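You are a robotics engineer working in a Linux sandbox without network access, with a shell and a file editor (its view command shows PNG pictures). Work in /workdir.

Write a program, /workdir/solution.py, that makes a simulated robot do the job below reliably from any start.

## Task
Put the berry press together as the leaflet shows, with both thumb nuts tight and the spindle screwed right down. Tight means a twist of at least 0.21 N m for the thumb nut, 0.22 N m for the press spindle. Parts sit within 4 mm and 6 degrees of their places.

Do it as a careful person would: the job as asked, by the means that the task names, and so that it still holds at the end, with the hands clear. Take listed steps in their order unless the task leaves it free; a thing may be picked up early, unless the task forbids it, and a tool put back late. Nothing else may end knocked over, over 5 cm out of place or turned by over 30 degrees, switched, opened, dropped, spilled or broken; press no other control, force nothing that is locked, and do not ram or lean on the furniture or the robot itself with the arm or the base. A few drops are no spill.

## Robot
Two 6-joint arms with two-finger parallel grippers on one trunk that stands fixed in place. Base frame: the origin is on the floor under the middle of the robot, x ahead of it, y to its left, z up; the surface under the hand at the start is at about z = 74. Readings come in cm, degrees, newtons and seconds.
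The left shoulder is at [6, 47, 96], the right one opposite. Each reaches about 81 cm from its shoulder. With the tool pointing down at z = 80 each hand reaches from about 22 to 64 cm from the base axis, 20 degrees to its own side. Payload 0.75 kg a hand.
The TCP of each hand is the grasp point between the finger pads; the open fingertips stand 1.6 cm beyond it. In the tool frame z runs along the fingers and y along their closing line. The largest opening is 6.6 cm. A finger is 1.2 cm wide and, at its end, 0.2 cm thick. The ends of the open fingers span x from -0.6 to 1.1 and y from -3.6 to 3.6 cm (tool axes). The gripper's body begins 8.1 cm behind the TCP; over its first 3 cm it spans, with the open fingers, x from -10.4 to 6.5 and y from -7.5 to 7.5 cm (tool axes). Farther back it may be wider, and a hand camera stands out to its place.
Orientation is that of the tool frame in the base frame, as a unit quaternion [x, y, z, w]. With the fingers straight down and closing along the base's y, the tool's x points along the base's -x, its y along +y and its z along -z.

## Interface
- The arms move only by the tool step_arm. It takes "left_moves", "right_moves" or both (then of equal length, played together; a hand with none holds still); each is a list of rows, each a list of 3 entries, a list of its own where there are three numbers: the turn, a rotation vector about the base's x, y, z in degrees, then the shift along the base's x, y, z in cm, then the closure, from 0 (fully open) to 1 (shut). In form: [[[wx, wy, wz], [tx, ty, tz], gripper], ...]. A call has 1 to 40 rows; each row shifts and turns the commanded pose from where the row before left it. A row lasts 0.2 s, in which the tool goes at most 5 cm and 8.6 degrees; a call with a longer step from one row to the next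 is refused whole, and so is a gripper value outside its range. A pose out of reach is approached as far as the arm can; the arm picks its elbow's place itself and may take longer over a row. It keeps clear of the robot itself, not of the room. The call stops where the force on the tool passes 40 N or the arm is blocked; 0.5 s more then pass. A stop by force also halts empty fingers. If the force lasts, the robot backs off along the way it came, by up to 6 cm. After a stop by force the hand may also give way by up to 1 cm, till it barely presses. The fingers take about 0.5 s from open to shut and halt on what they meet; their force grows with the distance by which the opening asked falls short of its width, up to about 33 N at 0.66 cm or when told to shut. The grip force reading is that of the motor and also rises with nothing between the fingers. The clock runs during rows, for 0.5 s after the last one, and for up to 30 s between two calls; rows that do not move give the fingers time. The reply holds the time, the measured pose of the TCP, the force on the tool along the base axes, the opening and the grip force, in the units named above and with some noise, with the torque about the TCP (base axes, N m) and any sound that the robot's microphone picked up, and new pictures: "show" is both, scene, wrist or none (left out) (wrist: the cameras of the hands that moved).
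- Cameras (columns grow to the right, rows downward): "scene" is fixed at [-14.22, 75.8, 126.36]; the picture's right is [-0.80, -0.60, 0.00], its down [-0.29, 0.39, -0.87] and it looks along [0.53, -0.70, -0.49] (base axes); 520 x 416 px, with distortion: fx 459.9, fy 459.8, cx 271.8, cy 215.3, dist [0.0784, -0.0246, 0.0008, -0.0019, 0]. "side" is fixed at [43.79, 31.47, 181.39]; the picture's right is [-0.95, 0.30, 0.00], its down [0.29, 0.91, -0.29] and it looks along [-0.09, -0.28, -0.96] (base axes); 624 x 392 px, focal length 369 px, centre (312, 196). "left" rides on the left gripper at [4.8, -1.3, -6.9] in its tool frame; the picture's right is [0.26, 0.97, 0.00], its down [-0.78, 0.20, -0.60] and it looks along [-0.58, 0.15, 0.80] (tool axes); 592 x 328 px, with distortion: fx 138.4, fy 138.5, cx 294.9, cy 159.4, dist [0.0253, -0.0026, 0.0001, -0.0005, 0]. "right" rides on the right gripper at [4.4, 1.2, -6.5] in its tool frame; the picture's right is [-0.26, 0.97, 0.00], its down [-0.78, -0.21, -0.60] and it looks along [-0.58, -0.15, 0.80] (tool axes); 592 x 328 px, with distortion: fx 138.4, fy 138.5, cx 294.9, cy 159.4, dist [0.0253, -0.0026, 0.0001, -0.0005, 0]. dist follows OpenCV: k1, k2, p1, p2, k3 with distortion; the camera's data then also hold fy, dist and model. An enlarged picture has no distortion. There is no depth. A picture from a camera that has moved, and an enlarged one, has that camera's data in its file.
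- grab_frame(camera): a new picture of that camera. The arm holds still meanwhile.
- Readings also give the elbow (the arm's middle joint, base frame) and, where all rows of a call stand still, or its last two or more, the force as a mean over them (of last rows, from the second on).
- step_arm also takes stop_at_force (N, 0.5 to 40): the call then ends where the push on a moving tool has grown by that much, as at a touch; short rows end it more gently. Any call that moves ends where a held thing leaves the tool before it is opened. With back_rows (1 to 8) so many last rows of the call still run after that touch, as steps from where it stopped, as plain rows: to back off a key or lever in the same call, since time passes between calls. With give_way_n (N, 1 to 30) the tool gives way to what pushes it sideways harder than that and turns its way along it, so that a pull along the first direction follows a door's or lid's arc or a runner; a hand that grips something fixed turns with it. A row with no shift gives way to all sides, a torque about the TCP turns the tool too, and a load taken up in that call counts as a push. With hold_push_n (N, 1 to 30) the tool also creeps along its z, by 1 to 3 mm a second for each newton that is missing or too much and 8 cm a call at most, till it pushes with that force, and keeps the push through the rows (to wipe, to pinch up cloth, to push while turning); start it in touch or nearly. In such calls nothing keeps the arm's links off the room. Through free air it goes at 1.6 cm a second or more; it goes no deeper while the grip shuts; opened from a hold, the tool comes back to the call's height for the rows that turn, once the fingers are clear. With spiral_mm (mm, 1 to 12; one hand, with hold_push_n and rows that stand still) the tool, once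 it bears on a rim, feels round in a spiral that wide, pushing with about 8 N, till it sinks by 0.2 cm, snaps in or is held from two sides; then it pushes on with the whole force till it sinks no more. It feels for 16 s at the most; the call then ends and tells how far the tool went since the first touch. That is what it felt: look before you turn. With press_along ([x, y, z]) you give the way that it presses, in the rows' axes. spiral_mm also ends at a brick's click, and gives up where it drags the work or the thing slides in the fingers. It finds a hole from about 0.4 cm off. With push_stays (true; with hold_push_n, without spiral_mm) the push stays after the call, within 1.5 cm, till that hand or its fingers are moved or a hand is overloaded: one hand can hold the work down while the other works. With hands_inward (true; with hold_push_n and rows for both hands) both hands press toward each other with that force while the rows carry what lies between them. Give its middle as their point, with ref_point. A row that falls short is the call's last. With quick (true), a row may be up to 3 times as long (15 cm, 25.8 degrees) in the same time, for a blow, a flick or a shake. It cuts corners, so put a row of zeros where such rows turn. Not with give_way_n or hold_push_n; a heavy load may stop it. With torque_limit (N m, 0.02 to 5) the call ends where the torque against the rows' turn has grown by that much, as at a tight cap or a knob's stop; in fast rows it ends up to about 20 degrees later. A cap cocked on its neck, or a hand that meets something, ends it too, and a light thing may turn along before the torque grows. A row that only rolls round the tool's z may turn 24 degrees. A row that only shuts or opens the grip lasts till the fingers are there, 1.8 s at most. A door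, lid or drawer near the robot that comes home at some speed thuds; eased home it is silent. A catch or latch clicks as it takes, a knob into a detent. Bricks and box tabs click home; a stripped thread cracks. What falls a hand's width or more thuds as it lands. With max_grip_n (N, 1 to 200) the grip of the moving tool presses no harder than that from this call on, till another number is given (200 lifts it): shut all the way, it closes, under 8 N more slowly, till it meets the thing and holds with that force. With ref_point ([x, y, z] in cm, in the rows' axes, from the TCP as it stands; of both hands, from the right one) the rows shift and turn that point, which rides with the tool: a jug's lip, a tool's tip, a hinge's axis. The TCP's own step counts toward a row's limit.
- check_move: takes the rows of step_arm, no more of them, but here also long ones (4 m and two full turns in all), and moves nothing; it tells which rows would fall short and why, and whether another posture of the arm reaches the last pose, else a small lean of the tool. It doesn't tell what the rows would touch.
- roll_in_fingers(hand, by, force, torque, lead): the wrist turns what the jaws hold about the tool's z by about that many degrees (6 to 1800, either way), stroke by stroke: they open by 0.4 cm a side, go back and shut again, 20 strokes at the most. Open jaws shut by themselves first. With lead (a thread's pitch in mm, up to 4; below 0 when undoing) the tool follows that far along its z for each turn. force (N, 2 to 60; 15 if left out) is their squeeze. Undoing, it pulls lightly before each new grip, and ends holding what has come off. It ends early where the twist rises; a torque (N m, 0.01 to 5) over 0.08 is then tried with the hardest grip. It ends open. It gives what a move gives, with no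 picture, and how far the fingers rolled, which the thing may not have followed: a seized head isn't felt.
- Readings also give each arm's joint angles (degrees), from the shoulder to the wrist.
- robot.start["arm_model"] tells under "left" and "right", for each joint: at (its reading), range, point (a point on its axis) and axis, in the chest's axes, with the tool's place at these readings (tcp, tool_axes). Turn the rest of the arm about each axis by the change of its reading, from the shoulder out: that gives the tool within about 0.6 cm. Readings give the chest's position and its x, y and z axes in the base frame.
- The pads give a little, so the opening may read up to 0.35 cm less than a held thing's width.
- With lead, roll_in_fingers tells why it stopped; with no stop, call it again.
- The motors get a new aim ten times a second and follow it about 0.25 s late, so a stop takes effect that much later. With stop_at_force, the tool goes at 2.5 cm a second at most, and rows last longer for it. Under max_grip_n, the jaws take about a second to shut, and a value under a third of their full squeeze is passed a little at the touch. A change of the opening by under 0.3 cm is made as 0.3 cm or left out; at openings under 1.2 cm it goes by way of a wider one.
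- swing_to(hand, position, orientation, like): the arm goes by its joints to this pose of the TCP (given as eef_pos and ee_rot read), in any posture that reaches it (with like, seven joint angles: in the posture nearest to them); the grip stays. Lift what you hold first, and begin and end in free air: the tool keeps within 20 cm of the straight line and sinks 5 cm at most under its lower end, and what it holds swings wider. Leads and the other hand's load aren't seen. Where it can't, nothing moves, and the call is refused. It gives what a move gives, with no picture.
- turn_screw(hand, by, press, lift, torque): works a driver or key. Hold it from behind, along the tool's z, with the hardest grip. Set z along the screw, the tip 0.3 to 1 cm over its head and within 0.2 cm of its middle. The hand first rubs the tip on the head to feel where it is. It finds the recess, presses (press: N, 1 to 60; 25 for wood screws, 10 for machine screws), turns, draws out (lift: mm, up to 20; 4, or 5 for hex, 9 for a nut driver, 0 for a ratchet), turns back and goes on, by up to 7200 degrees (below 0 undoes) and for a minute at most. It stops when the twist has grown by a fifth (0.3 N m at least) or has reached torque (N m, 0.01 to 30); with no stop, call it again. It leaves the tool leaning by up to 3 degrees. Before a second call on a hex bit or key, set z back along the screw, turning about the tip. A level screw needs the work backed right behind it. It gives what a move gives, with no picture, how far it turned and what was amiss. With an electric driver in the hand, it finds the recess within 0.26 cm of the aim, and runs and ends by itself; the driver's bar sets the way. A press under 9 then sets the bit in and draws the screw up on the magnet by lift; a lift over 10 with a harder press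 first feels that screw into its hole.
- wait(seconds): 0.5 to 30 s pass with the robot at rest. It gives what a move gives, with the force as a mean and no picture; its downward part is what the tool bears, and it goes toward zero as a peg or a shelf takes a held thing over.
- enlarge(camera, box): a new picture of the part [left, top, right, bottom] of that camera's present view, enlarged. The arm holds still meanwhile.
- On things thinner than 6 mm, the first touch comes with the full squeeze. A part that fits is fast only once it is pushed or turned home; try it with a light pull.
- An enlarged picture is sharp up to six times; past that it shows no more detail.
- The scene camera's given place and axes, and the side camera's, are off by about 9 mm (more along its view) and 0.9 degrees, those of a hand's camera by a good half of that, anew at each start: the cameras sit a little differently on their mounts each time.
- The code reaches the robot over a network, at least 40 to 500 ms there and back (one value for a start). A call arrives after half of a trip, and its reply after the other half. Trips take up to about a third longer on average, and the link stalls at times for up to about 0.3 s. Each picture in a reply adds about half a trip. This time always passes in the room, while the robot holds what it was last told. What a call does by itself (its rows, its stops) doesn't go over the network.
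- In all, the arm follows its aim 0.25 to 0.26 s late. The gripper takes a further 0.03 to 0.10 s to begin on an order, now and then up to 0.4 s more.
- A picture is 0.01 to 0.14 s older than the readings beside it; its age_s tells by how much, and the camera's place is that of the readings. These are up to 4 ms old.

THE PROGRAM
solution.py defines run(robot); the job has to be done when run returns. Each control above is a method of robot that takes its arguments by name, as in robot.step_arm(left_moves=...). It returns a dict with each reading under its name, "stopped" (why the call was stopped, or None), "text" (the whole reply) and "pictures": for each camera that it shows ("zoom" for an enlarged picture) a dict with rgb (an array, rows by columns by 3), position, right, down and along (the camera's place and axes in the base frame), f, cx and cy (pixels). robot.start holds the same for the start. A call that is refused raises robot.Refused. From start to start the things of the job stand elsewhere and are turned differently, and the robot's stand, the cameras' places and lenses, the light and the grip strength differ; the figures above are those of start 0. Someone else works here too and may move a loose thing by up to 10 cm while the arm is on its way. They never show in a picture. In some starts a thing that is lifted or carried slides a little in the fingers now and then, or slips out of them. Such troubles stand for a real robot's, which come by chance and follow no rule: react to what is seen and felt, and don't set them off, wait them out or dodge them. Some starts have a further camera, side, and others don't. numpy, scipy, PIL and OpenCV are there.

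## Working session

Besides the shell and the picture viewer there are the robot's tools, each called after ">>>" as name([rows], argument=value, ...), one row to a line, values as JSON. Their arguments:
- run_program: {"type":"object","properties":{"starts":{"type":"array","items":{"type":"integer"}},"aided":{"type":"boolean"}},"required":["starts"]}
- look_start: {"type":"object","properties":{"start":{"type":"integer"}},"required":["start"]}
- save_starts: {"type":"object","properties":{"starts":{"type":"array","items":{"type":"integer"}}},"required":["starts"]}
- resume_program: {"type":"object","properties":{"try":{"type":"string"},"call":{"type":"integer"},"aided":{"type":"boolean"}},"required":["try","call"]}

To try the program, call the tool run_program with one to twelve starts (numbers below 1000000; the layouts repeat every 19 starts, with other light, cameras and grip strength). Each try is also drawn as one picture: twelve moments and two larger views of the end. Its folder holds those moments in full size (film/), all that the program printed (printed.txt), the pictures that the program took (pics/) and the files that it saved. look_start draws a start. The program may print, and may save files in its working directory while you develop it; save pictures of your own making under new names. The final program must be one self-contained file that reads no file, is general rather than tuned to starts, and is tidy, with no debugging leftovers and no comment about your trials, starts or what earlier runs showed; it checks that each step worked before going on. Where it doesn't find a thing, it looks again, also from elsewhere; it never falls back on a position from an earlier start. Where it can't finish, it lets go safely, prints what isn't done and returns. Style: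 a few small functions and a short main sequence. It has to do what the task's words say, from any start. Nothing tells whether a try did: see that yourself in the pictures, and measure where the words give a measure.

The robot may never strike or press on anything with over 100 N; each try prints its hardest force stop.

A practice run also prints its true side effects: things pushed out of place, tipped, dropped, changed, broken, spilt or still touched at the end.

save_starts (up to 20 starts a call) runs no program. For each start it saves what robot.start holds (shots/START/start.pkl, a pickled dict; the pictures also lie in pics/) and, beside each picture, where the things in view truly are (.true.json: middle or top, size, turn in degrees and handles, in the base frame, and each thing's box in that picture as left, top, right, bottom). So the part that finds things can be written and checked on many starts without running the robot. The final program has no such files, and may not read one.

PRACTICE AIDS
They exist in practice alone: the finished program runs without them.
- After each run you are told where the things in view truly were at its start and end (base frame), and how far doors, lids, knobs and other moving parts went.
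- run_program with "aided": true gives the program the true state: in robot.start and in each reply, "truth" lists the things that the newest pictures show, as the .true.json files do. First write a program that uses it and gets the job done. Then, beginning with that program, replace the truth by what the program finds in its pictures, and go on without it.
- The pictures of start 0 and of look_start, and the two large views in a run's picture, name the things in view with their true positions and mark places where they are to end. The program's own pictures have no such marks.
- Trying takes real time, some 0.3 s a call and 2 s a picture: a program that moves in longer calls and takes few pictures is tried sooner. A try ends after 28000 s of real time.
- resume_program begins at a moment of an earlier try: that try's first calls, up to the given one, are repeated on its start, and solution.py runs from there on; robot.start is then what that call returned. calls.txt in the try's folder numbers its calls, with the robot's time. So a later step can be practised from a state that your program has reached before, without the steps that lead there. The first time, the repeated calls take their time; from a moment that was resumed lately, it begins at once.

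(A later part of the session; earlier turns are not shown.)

```bash
cd /workdir; ls dev; wc -l dev/*.py; ls runs | tail -8
```

```text
G2.pkl
act.py
arm.py
base0.py
bundle.py
cal.pkl
core.py
dbg.py
e1.py
e2.py
e3.py
e4.py
geo.py
kin.py
kin2.py
lab.py
ld.py
mock.py
o10.py
o11.py
o4.py
o5.py
o6.py
o7.py
o8.py
o9.py
offl.py
offl2.py
offl3.py
plan.py
see.py
t1.py
t10.py
t11.py
t12.py
t13.py
t14.py
t2.py
t3.py
t4.py
t5.py
t6.py
t7.py
t8.py
t9.py
t9b.py
vis.py
world.py
   152 dev/act.py
   178 dev/arm.py
    34 dev/base0.py
    44 dev/bundle.py
   289 dev/core.py
    11 dev/dbg.py
    35 dev/e1.py
    21 dev/e2.py
    15 dev/e3.py
    21 dev/e4.py
    33 dev/geo.py
    22 dev/kin.py
    28 dev/kin2.py
   110 dev/lab.py
    17 dev/ld.py
    12 dev/mock.py
     9 dev/o10.py
    20 dev/o11.py
     9 dev/o4.py
    19 dev/o5.py
    12 dev/o6.py
     6 dev/o7.py
    15 dev/o8.py
    28 dev/o9.py
    13 dev/offl.py
    32 dev/offl2.py
    11 dev/offl3.py
   142 dev/plan.py
   321 dev/see.py
    22 dev/t1.py
    16 dev/t10.py
    13 dev/t11.py
    20 dev/t12.py
    24 dev/t13.py
    11 dev/t14.py
    39 dev/t2.py
    46 dev/t3.py
    18 dev/t4.py
    36 dev/t5.py
    13 dev/t6.py
    37 dev/t7.py
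    13 dev/t8.py
    34 dev/t9.py
    11 dev/t9b.py
   251 dev/vis.py
   201 dev/world.py
  2464 total
013_start16
013_start3
014_start1
014_start16
014_start3
015_start3
016_start16
016_start3
```

```bash
cd /workdir; cat dev/core.py dev/world.py
```

```text
from collections import namedtuple

import cv2
import numpy as np
from scipy.spatial import cKDTree
from scipy.spatial.transform import Rotation


# ------------------------------------------------------------------ poses (4 x 4; cm and degrees)

def shift(x=0., y=0., z=0.):
    T = np.eye(4)
    T[:3, 3] = x, y, z
    return T


def motion(steps):
    """Poses from steps: a shift and a rotation vector."""
    steps = np.array(steps, float)
    T = np.tile(np.eye(4), steps.shape[:-1] + (1, 1))
    T[..., :3, :3] = Rotation.from_rotvec(steps[..., 3:], degrees=True).as_matrix()
    T[..., :3, 3] = steps[..., :3]
    return T


def turn(axis, angles):
    """Turns about the x (0), y (1) or z (2) axis."""
    c, s = np.cos(np.radians(angles)), np.sin(np.radians(angles))
    i, j = (axis + 1) % 3, (axis + 2) % 3
    T = np.tile(np.eye(4), np.shape(angles) + (1, 1))
    T[..., i, i], T[..., i, j], T[..., j, i], T[..., j, j] = c, -s, s, c
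    return T


def rx(angles): return turn(0, angles)
def ry(angles): return turn(1, angles)
def rz(angles): return turn(2, angles)


inv, norm = np.linalg.inv, np.linalg.norm
UP = np.array([0., 0., 1.])


def unit(v):
    return v / (norm(v, axis=-1, keepdims=True) + 1e-12)


def carry(T, points):
    return np.asarray(points, float) @ np.swapaxes(T[..., :3, :3], -1, -2) + (T[:3, 3] if T.ndim == 2 else T[..., None, :3, 3])


def gap(A, B):
    """The step (world axes) from pose A to pose B."""
    between = Rotation.from_matrix(B[..., :3, :3] @ np.swapaxes(A[..., :3, :3], -1, -2))
    return np.concatenate([B[..., :3, 3] - A[..., :3, 3], between.as_rotvec(degrees=True)], -1)


def nudge(T, steps):
    """Pose T after steps in world axes."""
    U = motion(steps) @ T
    U[..., :3, 3] = T[..., :3, 3] + np.asarray(steps)[..., :3]
    return U


def lean(T):
    """Angle between a pose's z and the vertical."""
    return np.degrees(np.arccos(np.clip(T[..., 2, 2], -1, 1)))


def grid(*axes):
    return np.stack(np.meshgrid(*axes, indexing='ij'), -1).reshape(-1, len(axes))


def span(half, step):
    n = int(np.ceil(half / step - 1e-9))
    return np.arange(-n, n + 1) * step


def spread(shifts, turns, frame=shift()):
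    """Covariance of a step with these deviations along and about a frame's axes."""
    change = gap(shift(), frame @ motion(np.eye(6) / 100) @ inv(frame)).T * 100
    return change * np.r_[np.ones(3) * shifts, np.ones(3) * turns] ** 2 @ change.T


# ------------------------------------------------------------------ shapes

COLOUR = dict(  # of a side, of a top
    oak=((180, 130, 80), (225, 185, 130)), beech=((190, 155, 110), (230, 200, 150)), board=((110, 85, 65), (135, 100, 82)), table=((88, 112, 94),) * 2,
    blue=((45, 60, 75), (90, 112, 138)), steel=((65, 68, 70), (215, 215, 215)), brass=((160, 125, 35), (230, 195, 80)),
    dark=((40, 40, 42),) * 2, hole=((40, 28, 20),) * 2, rod=((100, 88, 80),) * 2, bright=((205, 205, 208),) * 2,
    shade=((50, 58, 68),) * 2)


class Solid:
    """A convex body spanned over a stack of rings of points."""

    def __init__(self, stuff, rings, smooth=False):
        rings = np.asarray(rings, float)
        self.stuff, self.points = stuff, rings.reshape(-1, 3)
        self.centre = self.points.mean(0)
        self.radius = norm(self.points - self.centre, axis=1).max()
        after = np.roll(rings, -1, 1)
        sides = np.cross(after[1:] - rings[:-1], rings[1:] - after[:-1])
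        caps = np.cross(rings[[0, -1]], after[[0, -1]]).sum(1)
        normals = unit(np.vstack([sides.reshape(-1, 3), caps]))
        on = np.vstack([rings[:-1].reshape(-1, 3), rings[[0, -1], 0]])
        self.normals = normals * np.sign(((on - self.centre) * normals).sum(1))[:, None]
        self.offsets = (self.normals * on).sum(1)
        m, n = rings.shape[:2]
        face = np.arange((m - 1) * n).reshape(m - 1, n)
        below, above = np.vstack([np.full(n, face.size), face]), np.vstack([face, np.full(n, face.size + 1)])
        self.a = np.vstack([self.points, rings[:-1].reshape(-1, 3)])
        self.b = np.vstack([after.reshape(-1, 3), rings[1:].reshape(-1, 3)])
        self.faces = np.c_[np.r_[below.ravel(), face.ravel()], np.r_[above.ravel(), np.roll(face, 1, 1).ravel()]]
        self.crease = np.r_[np.ones(m * n, bool), np.full(face.size, not smooth)]


def block(stuff, levels, at=shift()):
    """levels: (half x, half y, z) from the bottom up."""
    return Solid(stuff, carry(at, [[(x, y, z), (-x, y, z), (-x, -y, z), (x, -y, z)] for x, y, z in levels]))


def box(stuff, xs, ys, zs):
    return block(stuff, [(np.ptp(xs) / 2, np.ptp(ys) / 2, z) for z in zs], shift(np.mean(xs), np.mean(ys)))


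def lathe(stuff, levels, at=shift(), n=24):
    """levels: (radius, z) from the bottom up."""
    a, k = np.arange(n) * 2 * np.pi / n, 2 / (1 + np.cos(np.pi / n))
    return Solid(stuff, carry(at, [np.c_[k * r * np.cos(a), k * r * np.sin(a), np.full(n, z)] for r, z in levels]), True)


def ring(stuff, profile, n=8):
    """A ring of n straight walls with this cross-section (distance from the axis, z)."""
    t = np.tan(np.pi / n)
    return [Solid(stuff, carry(rz(360 * k / n), [[(r, s * t * r, z) for r, z in profile] for s in (-1, 1)])) for k in range(n)]


class Model:
    """Solids that move together, with their edges (from a to b) and a cloud of points along these."""

    def __init__(self, solids):
        self.solids = solids
        self.a, self.b, self.crease = (np.concatenate([getattr(s, k) for s in solids]) for k in ('a', 'b', 'crease'))
        self.normals = np.concatenate([s.normals[s.faces] for s in solids])
        self.centres, self.radii = np.array([s.centre for s in solids]), np.array([s.radius for s in solids])
        dense = np.vstack([np.linspace(a, b, int(norm(b - a) / 0.4) + 2) for a, b in zip(self.a, self.b)])
        self.cloud = dense[np.unique(np.round(dense / 0.5), axis=0, return_index=True)[1]]
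        self.low, self.high = self.a.min(0), self.a.max(0)
        self.middle, self.corners = (self.low + self.high) / 2, grid(*np.c_[self.low, self.high])


def cast(scene, eye, rays):
    """Depth, colour and index in the scene (a list of model and pose) of what each ray from the eye meets first."""
    depth, colour, which = np.full(len(rays), 1e3), np.zeros((len(rays), 3)), np.full(len(rays), -1)
    for index, (model, T) in enumerate(scene):
        origin, ways = carry(inv(T), eye), rays @ T[:3, :3]
        to = model.centres - origin
        near = (to * to).sum(1) - (ways @ to.T) ** 2 < model.radii ** 2
        for k in np.flatnonzero(near.any(0)):
            solid, i = model.solids[k], np.flatnonzero(near[:, k])
            slope = ways[i] @ solid.normals.T
            t = (solid.offsets - solid.normals @ origin) / np.where(slope == 0, 1e-9, slope)
            entries = np.where(slope < 0, t, -1e9)
            entry = entries.max(1)
            hit = (entry < np.where(slope >= 0, t, 1e9).min(1)) & (entry > 0) & (entry < depth[i] - 1e-4)
            lit = np.clip(solid.normals[entries[hit].argmax(1)] @ T[2, :3], 0, 1) ** 4
            i = i[hit]
            depth[i], which[i], colour[i] = entry[hit], index, np.c_[1 - lit, lit] @ COLOUR[solid.stuff]
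    return depth, colour, which


# ------------------------------------------------------------------ edges in pictures

Edges = namedtuple('Edges', 'thing point along step')


class View:
    """A picture without distortion. `read` is the camera's pose as given, `pose` as believed."""

    def __init__(self, picture):
        self.f = np.array([picture['f'], picture.get('fy', picture['f'])])
        self.c = np.array([picture['cx'], picture['cy']]) - 0.5
        rgb = np.ascontiguousarray(picture['rgb'])
        self.size, valid = np.array(rgb.shape[1::-1]), np.ones(rgb.shape[:2], np.uint8)
        if picture.get('dist') is not None:
            K = np.array([[self.f[0], 0, self.c[0]], [0, self.f[1], self.c[1]], [0, 0, 1]])
            maps = cv2.initUndistortRectifyMap(K, np.array(picture['dist'], float), None, K, tuple(self.size), cv2.CV_32FC1)
            rgb = cv2.remap(rgb, *maps, cv2.INTER_CUBIC, borderMode=cv2.BORDER_REPLICATE)
            valid = cv2.remap(valid, *maps, cv2.INTER_NEAREST)
        self.valid = cv2.erode(np.pad(valid, 1), np.ones((7, 7)))
        self.rgb, self.maps = cv2.GaussianBlur(rgb.astype(np.float32), (0, 0), 0.8), {}
        self.read = shift(*picture['position'])
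        self.read[:3, :3] = Rotation.from_matrix(np.c_[picture['right'], picture['down'], picture['along']]).as_matrix()
        self.pose = self.read

    def project(self, points):
        p = carry(inv(self.pose), points)
        return p[..., :2] / np.maximum(p[..., 2:], 0.05) * self.f + self.c

    def rays(self, pixels):
        return unit(np.c_[(pixels - self.c) / self.f, np.ones(len(pixels))]) @ self.pose[:3, :3].T

    def inside(self, pixels):
        u, v = np.clip(pixels + 1.5, 0, self.size + 1).astype(int).T
        return self.valid[v, u] > 0

    def across(self, point, along):
        """The normals of edges in the picture."""
        return unit(self.project(point + 0.01 * along) - self.project(point))[:, ::-1] * [1, -1]

    def outline(self, scene, wanted, spacing=4):
        """Points on the visible edges of the wanted things, with the step of colour to be expected at each."""
        eye, found = self.pose[:3, 3], []
        for index in wanted:
            model, T = scene[index]
            front = np.einsum('efk,ek->ef', model.normals, carry(inv(T), eye) - model.a) > 0
            edge = np.where(model.crease, front.any(1), front[:, 0] != front[:, 1])
            a, b = carry(T, model.a[edge]), carry(T, model.b[edge])
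            depth = np.maximum(((a + b) / 2 - eye) @ self.pose[:3, 2], 4)
            length = np.minimum(norm(self.project(a) - self.project(b), axis=1), 2 * norm(a - b, axis=1) * self.f[0] / depth)
            total = np.r_[0, np.cumsum(length)]
            marks = np.arange(spacing / 2, total[-1], spacing)
            k = np.searchsorted(total, marks) - 1
            found.append((np.full(len(k), index), a[k] + ((marks - total[k]) / length[k])[:, None] * (b - a)[k], unit(b - a)[k]))
        thing, point, along = (np.concatenate(x) for x in zip(*found))
        keep = self.inside(self.project(point)) & ((point - eye) @ self.pose[:3, 2] > 3.5)
        thing, point, along = thing[keep], point[keep], along[keep]
        pixel, across = self.project(point), self.across(point, along)
        beside = np.vstack([self.rays(pixel + s * across) for s in (-0.05, 0.05, -1.2, 1.2)])
        depth, colour, which = (x.reshape(4, len(point), *x.shape[1:]) for x in cast(scene, eye, beside))
        step = colour[1] - colour[0]
        keep = (np.abs(depth[:2].min(0) - norm(point - eye, axis=1)) < 0.15) & (which >= 0).all(0) & (norm(step, axis=1) > 18)
        keep &= norm(step - colour[3] + colour[2], axis=1) < 0.6 * norm(step, axis=1)
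        return Edges(thing[keep], point[keep], along[keep], step[keep])

    def match(self, edges, reach):
        """For each edge point: the normal, how many pixels along it the picture has that edge, and a weight."""
        across = self.across(edges.point, edges.along)
        comb = grid(np.arange(-reach - 2, reach + 3), [-1.3, 0, 1.3])
        pixels = self.project(edges.point)[:, None] + comb @ np.stack([across, across[:, ::-1] * [1, -1]], 1)
        colour = cv2.remap(self.rgb, pixels.astype(np.float32), None, cv2.INTER_LINEAR, borderMode=cv2.BORDER_REPLICATE)
        colour = colour.reshape(len(across), -1, 3, 3).mean(2)
        change = np.einsum('ntc,nc->nt', colour[:, 2:] - colour[:, :-2], unit(edges.step))
        strength = 2 * change / (colour[:, 2:] + colour[:, :-2] + 60).mean(2)
        worth = np.minimum(strength[:, 1:-1], 0.5) * (change[:, 1:-1] >= change[:, :-2]) * (change[:, 1:-1] > change[:, 2:])
        t = np.arange(-reach, reach + 1)
        i, k = np.arange(len(across)), (worth * np.exp(-(t / reach) ** 2)).argmax(1)
        before, peak, after = change[i, k], change[i, k + 1], change[i, k + 2]
        miss = t[k] + np.clip(0.5 * (before - after) / np.minimum(before - 2 * peak + after, -1e-6), -0.5, 0.5)
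        return across, miss, np.clip((worth[i, k] - 0.05) / 0.2, 0, 1)

    def pull(self, point, across, frame):
        """Pixels that edge points move along their normals per step in a frame's axes."""
        p = carry(inv(self.pose), point)
        g = across * self.f / p[:, 2:]
        way = np.c_[g, -(g * p[:, :2]).sum(1) / p[:, 2]] @ self.pose[:3, :3].T @ frame[:3, :3]
        return np.c_[way, np.radians(np.cross(carry(inv(frame), point), way))]

    def edge_map(self, tint, sector, scale):
        """A shrunken map of how strong a step of this tint and direction is near each pixel."""
        if (tint, scale) not in self.maps:
            small = cv2.resize(self.rgb, None, fx=scale, fy=scale, interpolation=cv2.INTER_AREA)
            tinted, level = small @ unit(np.array(tint, np.float32)), 4 * small.mean(2) + 120
            self.maps[tint, scale] = [cv2.Sobel(tinted, -1, *d) / level for d in ((1, 0), (0, 1))]
        if (tint, sector, scale) not in self.maps:
            (gx, gy), c, s = self.maps[tint, scale], float(np.cos(sector * np.pi / 8)), float(np.sin(sector * np.pi / 8))
            strength = np.clip((gx * c + gy * s - 1.2 * np.abs(gy * c - gx * s)) * 1000, 0, 255).astype(np.uint8)
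            self.maps[tint, sector, scale] = np.pad(cv2.GaussianBlur(cv2.dilate(strength, np.ones((3, 3))), (3, 3), 0.7), 1)
        return self.maps[tint, sector, scale]

    def rate(self, edges, moves, slack):
        """How well the edges lie on the picture's, to within `slack` pixels, after each of the moves."""
        if not len(edges.point):
            return np.zeros(len(moves))
        across, scale = self.across(edges.point, edges.along), min(1., 2. / slack)
        sectors = np.round(np.arctan2(across[:, 1], across[:, 0]) * 8 / np.pi) % 16
        tints = np.round(edges.step / np.abs(edges.step).max(1, keepdims=True))
        keys, key_of = np.unique(np.c_[tints, sectors].astype(int), axis=0, return_inverse=True)
        maps = np.array([self.edge_map(tuple(key[:3]), key[3], scale) for key in keys])
        K = np.diag([*self.f * scale, 1])
        K[:2, 2] = (self.c + 0.5) * scale + 1
        cameras = (K @ (inv(self.pose) @ moves)[:, :3]).astype(np.float32)
        points, scores = np.c_[edges.point, np.ones(len(across))].T.astype(np.float32), []
        for chunk in np.array_split(cameras, 1 + len(moves) * len(across) // 200000):
            p = chunk @ points
            u, v = (np.clip(p[:, i] / np.maximum(p[:, 2], 0.1), 0, maps.shape[2 - i] - 1).astype(np.int32) for i in (0, 1))
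            scores.append(maps[key_of.ravel(), v, u].mean(1) / 255)
        return np.concatenate(scores)
from core import *


# ------------------------------------------------------------------ the press
# The world's frame has its origin on the board, where the middle of the press's base belongs.

BOARD_X, BOARD_Y, TABLE_Z = (-19, 11), (-39, 39), -1.2
RACK = [shift(-7.5 + 7 * i, 17 + 5.5 * j) @ rz(-90) for j in range(4) for i in range(2)]
POST_STANDS = [shift(7.5, 20), shift(7.5, 28)]
HOLDER = shift(5, -33)
RODS = [shift(y=8.6), shift(y=-8.6)]
ROD_TOP, BEAM_TOP = 16.4, 14.95


def base_solids():
    """The tray with its pockets, the rods on their blocks and the spout."""
    solids = [lathe('shade', [(7.09, 0.3), (7.09, 2.02)], n=32), lathe('blue', [(3.63, 1.9), (3.63, 2.03)])]
    solids += ring('blue', [(6.87, 0.3), (7.19, 0.3), (7.19, 2.51), (6.87, 2.51)], 32)
    solids += ring('steel', [(5.25, 2), (5.76, 2), (5.76, 3.81), (5.37, 3.81), (5.25, 3.56)])
    solids += ring('steel', [(3.33, 2), (3.75, 2), (3.75, 3.56), (3.63, 3.81), (3.33, 3.81)])
    c, s = np.cos(np.pi / 8), np.sin(np.pi / 8)
    wedge = [[(w / s, 0, z), (5.4, (w - 5.4 * s) / c, z), (5.4, (5.4 * s - w) / c, z)] for w, z in ((1.29, 2), (1.29, 3.56), (1.41, 3.81))]
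    solids += [Solid('steel', carry(rz(22.5 + 45 * k), wedge)) for k in range(8)]
    for rod in RODS:
        solids += [block('blue', [(2.14, 1.78, 0), (2.14, 1.78, 1.95)], rod), lathe('rod', [(0.39, 1.95), (0.39, 15.05)], rod, 16),
                   lathe('bright', [(0.39, 15.05), (0.39, 16.15), (0.3, ROD_TOP)], rod, 16)]
    return solids + [box('blue', (-9.97, -7.1), (-1.11, 1.11), (1.13, 2.07))]


def rack_solids():
    """The staves' racks and the spindle's holder."""
    return [lathe('oak', [(1.7, 0), (1.7, 3.2)], HOLDER), lathe('hole', [(0.7, 3.1), (0.7, 3.205)], HOLDER),
            *(block('oak', [(1.3, 1.85, 0), (1.3, 1.85, 1.38)], slot) for slot in RACK),
            *(block('hole', [(0.75, 1.3, 1.3), (0.75, 1.3, 1.385)], slot) for slot in RACK)]


STANDS = Model(rack_solids())
BOARD = Model([box('board', BOARD_X, BOARD_Y, (TABLE_Z, 0))])
TABLE = Model([box('table', (-150, 150), (-200, 200), (-3, TABLE_Z))])
GROUND = [(TABLE, shift()), (BOARD, shift()), (STANDS, shift())]


def floor_at(points):
    """Height of the board or the table under these points."""
    x, y = points[..., 0], points[..., 1]
    return np.where((x > BOARD_X[0]) & (x < BOARD_X[1]) & (np.abs(y) < BOARD_Y[1]), 0, TABLE_Z)


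# ------------------------------------------------------------------ the gripper (tool axes)

PAD_X, TIP_Z, WIDEST = 0.3, 1.65, 6.6
BODY = [((-1.8, 2.3), (-7.5, 7.5), (-10.7, -8.1)), ((-2.9, 3.5), (-5, 5), (-10.7, -9.7)),  # rail and its plate,
        ((2.5, 6.3), (-2.6, 2.6), (-10.8, -6.6)), ((-10.4, 0), (-2.4, 2.4), (-15.5, -8.8)),  # the two cameras,
        ((-3, 3), (-3, 3), (-24, -10))]                                                    # the wrist
BODY_MODEL = Model([box('dark', *limits) for limits in BODY])


def finger(side):
    """Its end, and the rest."""
    rings = [[(x, side * y, z) for x, y in ((x0, inner), (x1, inner), (x1, outer), (x0, outer))] for x0, x1, inner, outer, z in
             ((-0.2, 0.81, 0, 0.115, TIP_Z), (-1.98, 1.9, 0.49, 2.28, -3.52), (-2.6, 3.2, 0.6, 2.9, -5), (-2.4, 3, 0.6, 2.9, -8.1))]
    return Model([Solid('dark', rings[:2])]), Model([Solid('dark', rings[1:3]), Solid('dark', rings[2:])])


FINGERS = [(finger(side)[piece], side) for piece in (0, 1) for side in (1, -1)]


def gripper_room(points, opening):
    """About how far points (tool axes) are from the gripper; its body counts as 5 mm larger."""
    x, y, z = points[..., 0], np.abs(points[..., 1]), points[..., 2]
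    back, out = np.minimum(TIP_Z - z, 6.5), y - opening / 2
    room = np.maximum(np.maximum(np.abs(z + 3.2) - 4.85, np.abs(x - PAD_X) - 0.6 - 0.2 * back - 0.02 * back ** 2), np.maximum(-out, out - 0.2 - 0.38 * back))
    for (x0, x1), (_, y1), (z0, z1) in BODY:
        room = np.minimum(room, np.maximum(np.maximum(np.maximum(x0 - x, x - x1), np.maximum(z0 - z, z - z1)), y - y1) - 0.5)
    return room


def open_room(points):
    """How far points are from the board, the table and the leaflet that leans behind them."""
    return np.minimum(points[..., 2] - floor_at(points), 13.5 + 0.55 * points[..., 2] - points[..., 0])


def tool_room(tools, openings, cloud):
    """The least distance from the gripper to its surroundings, for each tool pose."""
    openings = np.broadcast_to(openings, len(tools))
    tips = grid([-0.3, 0.9], [-0.5, 0.5], [TIP_Z]) * np.c_[np.ones(len(tools)), openings + 0.4, np.ones(len(tools))][:, None]
    room = np.minimum(open_room(carry(tools, tips)).min(1), open_room(carry(tools, BODY_MODEL.a[:, :3])).min(1) - 0.3)
    for i, (tool, opening) in enumerate(zip(tools, openings)):
        if room[i] > 0:
            points = (cloud - tool[:3, 3]) @ tool[:3, :3]
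            near = points[(points[:, 2] < 3) & (np.abs(points[:, 1]) < 9)]
            room[i] = gripper_room(near, opening).min(initial=room[i])
    return room


# ------------------------------------------------------------------ the parts


class Spot:
    """Where a part is let go (on the base or in the world), how far it slides down to get there, and how little that is liked."""

    def __init__(self, place, rise=0., cost=0., on=None):
        self.place, self.rise, self.cost, self.on = place, rise, cost, on

    @property
    def pose(self):
        return self.on.pose @ self.place if self.on else self.place


PLAY = 0.9  # the fingers open this much wider than what they take


class Kind:
    """A sort of part: its shape, how often it repeats in a turn, how it rests on a flat, and its grasps.

    holds: (frame whose y is the closing line, width, distance of that frame past the TCP, cost)."""

    def __init__(self, name, weight, solids, repeats, rests, holds):
        self.name, self.weight, self.model, self.round = name, weight, Model(solids), repeats > 2
        inner = [(s.centre + 0.75 * (point - s.centre), s.stuff) for s in solids if s.stuff != 'hole' for point in Model([s]).cloud]
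        self.samples, stuffs = map(np.array, zip(*(inner[int(k)] for k in np.linspace(0, len(inner) - 1, 60))))
        self.stuffs, self.stuff_of = np.unique(stuffs, return_inverse=True)
        self.turns = rz(np.arange(repeats) * 360 / repeats)
        self.rests = [shift(z=-carry(T, self.model.a)[:, 2].min()) @ T for T in rests]
        tilts = ry(np.arange(0, 360, 7.5))
        grasps = np.concatenate([frame @ tilts @ shift(-PAD_X, 0, -depth) for frame, _, depth, _ in holds])
        widths, costs = (np.repeat([hold[k] for hold in holds], len(tilts)) for k in (1, 3))
        free = gripper_room(carry(inv(grasps), self.model.cloud), widths[:, None] + 0.3).min(1) > 0.1
        self.grasps, self.widths, self.costs = grasps[free], widths[free], costs[free]

    def nearest(self, pose, to):
        """Of the poses that look the same as `pose`, the one that is turned most like `to`."""
        if not self.round:
            alike = pose @ self.turns
            return alike[np.einsum('nij,ij->n', alike[:, :3, :3], to[:3, :3]).argmax()]
        R = pose[:3, :3].T @ to[:3, :3]
        return pose @ rz(np.degrees(np.arctan2(R[1, 0] - R[0, 1], R[0, 0] + R[1, 1])))


def bore(radius, height, at=shift()):
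    return lathe('hole', [(radius, -0.005), (radius, height + 0.005)], at, 16)


STAVE = Kind('stave', 0.2, [block('oak', [(0.7, 1.25, 0), (0.7, 1.25, 6.38)]), block('oak', [(0.38, 1.25, 6.38), (0.38, 1.25, 7.65), (0.13, 1.05, 8.2)])],
             2, [rx(90), ry(90)],
             [(shift(z=5.6) @ rz(90), 1.4, 0.8, 0), (shift(z=7.2) @ rz(90), 0.76, 1.0, 0.5), (shift(z=5.6), 2.5, 0.8, 0.3), (shift(z=7.0), 2.5, 1.0, 0.6)])
HOOP = Kind('hoop', 0.5, ring('steel', [(4.94, 0), (5.47, 0), (5.47, 1.6), (4.94, 1.6)]) + [box('steel', (s * 5.4, s * 8.07), (-0.68, 0.68), (0, 1.6)) for s in (-1, 1)],
            2, [shift()], [(shift(x, 0, 0.95), 1.36, 1.05, 0) for x in (-6.7, 6.7)])
RAM = Kind('ram', 0.6, [lathe('beech', [(2.85, 0), (3.19, 0.34), (3.19, 1.4)], n=32), lathe('beech', [(1.2, 1.4), (1.2, 9.5)])],
           24, [shift(), ry(102)], [(shift(z=8.2), 2.4, 0.7, 0), (shift(z=6), 2.4, 0.7, 0.3)])
POST = Kind('post', 0.3, [lathe('oak', [(1.2, 0), (1.2, 11)]), bore(0.44, 11)],
            24, [shift(), ry(90)], [(shift(z=z), 2.4, 0.4, cost) for z, cost in ((9.5, 0.3), (7.5, 0), (5.5, 0.1))])
BEAM = Kind('beam', 4.6, [box('blue', (-1.6, 1.6), (-10.2, 10.2), (0, 2)), bore(0.65, 2)] + [bore(0.47, 2, rod) for rod in RODS],
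            2, [shift(), ry(90)],
            [(shift(0, y, 1.1) @ rz(90), 3.2, 0.9, (y / 2.5) ** 2) for y in span(4, 2)] + [(shift(x, 0, 1) @ rx(90), 2, 0.9, 0) for x in (-0.7, 0.7)])
NUT = Kind('nut', 0.2, [lathe('brass', [(0.78, 0), (0.78, 0.5)]), lathe('brass', [(1.42, 0.5), (1.42, 1.6)]), bore(0.4, 1.6)],
           24, [shift(), ry(90), ry(180)], [(shift(z=1.05), 2.84, 1.0, 0)])
SPINDLE = Kind('spindle', 0.5, [block('beech', [(3, 0.55, 5.2), (3.2, 0.75, 5.4), (3.2, 0.75, 6.8), (3, 0.55, 7)]), lathe('bright', [(1.1, 3.05), (1.1, 5.2)]),
                           lathe('bright', [(0.3, 0), (0.59, 0.68), (0.59, 3.05)], n=16)],
               2, [rx(90)], [(shift(z=6.1), 1.5, 0.8, 0), (shift(z=3.9) @ rz(90), 2.2, 0.9, 0.3)])

BASE = Kind('base', 0, base_solids(), 1, [shift()], [(shift(), 0, 0, 0)])

SEATS = {  # on the base, in the leaflet's order: poses, and how far the part slides down
    STAVE: ([rz(45 * k) @ shift(4.5, 0, 2) for k in range(8)], 1.8),
    HOOP: ([shift(z=8.38)], 1.8),
    RAM: ([shift(z=2)], 8.2),
    POST: ([rod @ shift(z=1.95) for rod in RODS], ROD_TOP - 1.95),
    BEAM: ([shift(z=BEAM_TOP - 2)], ROD_TOP - BEAM_TOP + 2),
    NUT: ([rod @ shift(z=BEAM_TOP) for rod in RODS], ROD_TOP - BEAM_TOP),
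    SPINDLE: ([shift(z=BEAM_TOP - 3.05)], 3.05)}
SOCKETS = {STAVE: [Spot(slot, 1.4) for slot in RACK], SPINDLE: [Spot(HOLDER @ shift(z=0.15) @ rz(a), 3.05) for a in range(0, 180, 20)]}


class Part:
    """doubt: the covariance of a step in the part's own axes. stray: the step by which a running fit has moved it.

    seat: its spot in the press, once it is there."""

    def __init__(self, kind, pose, doubt):
        self.kind, self.pose, self.doubt, self.stray, self.seat = kind, pose, 0, np.zeros(6), None
        self.loosen(doubt)

    def loosen(self, doubt):
        told = np.r_[np.ones(5), not self.kind.round]
        self.doubt = (self.doubt + doubt) * np.outer(told, told)

    @property
    def middle(self):
        return carry(self.pose, self.kind.model.middle)

    @property
    def corners(self):
        return carry(self.pose, self.kind.model.corners)

    def stands_in(self, spot):
        return norm(carry(spot.pose, self.kind.model.middle) - self.middle) < 1.5 and lean(self.pose) < 20

    def socket(self):
        """The seat or socket that the part stands in, if any."""
        return self.seat or next(filter(self.stands_in, SOCKETS.get(self.kind, [])), None)
```

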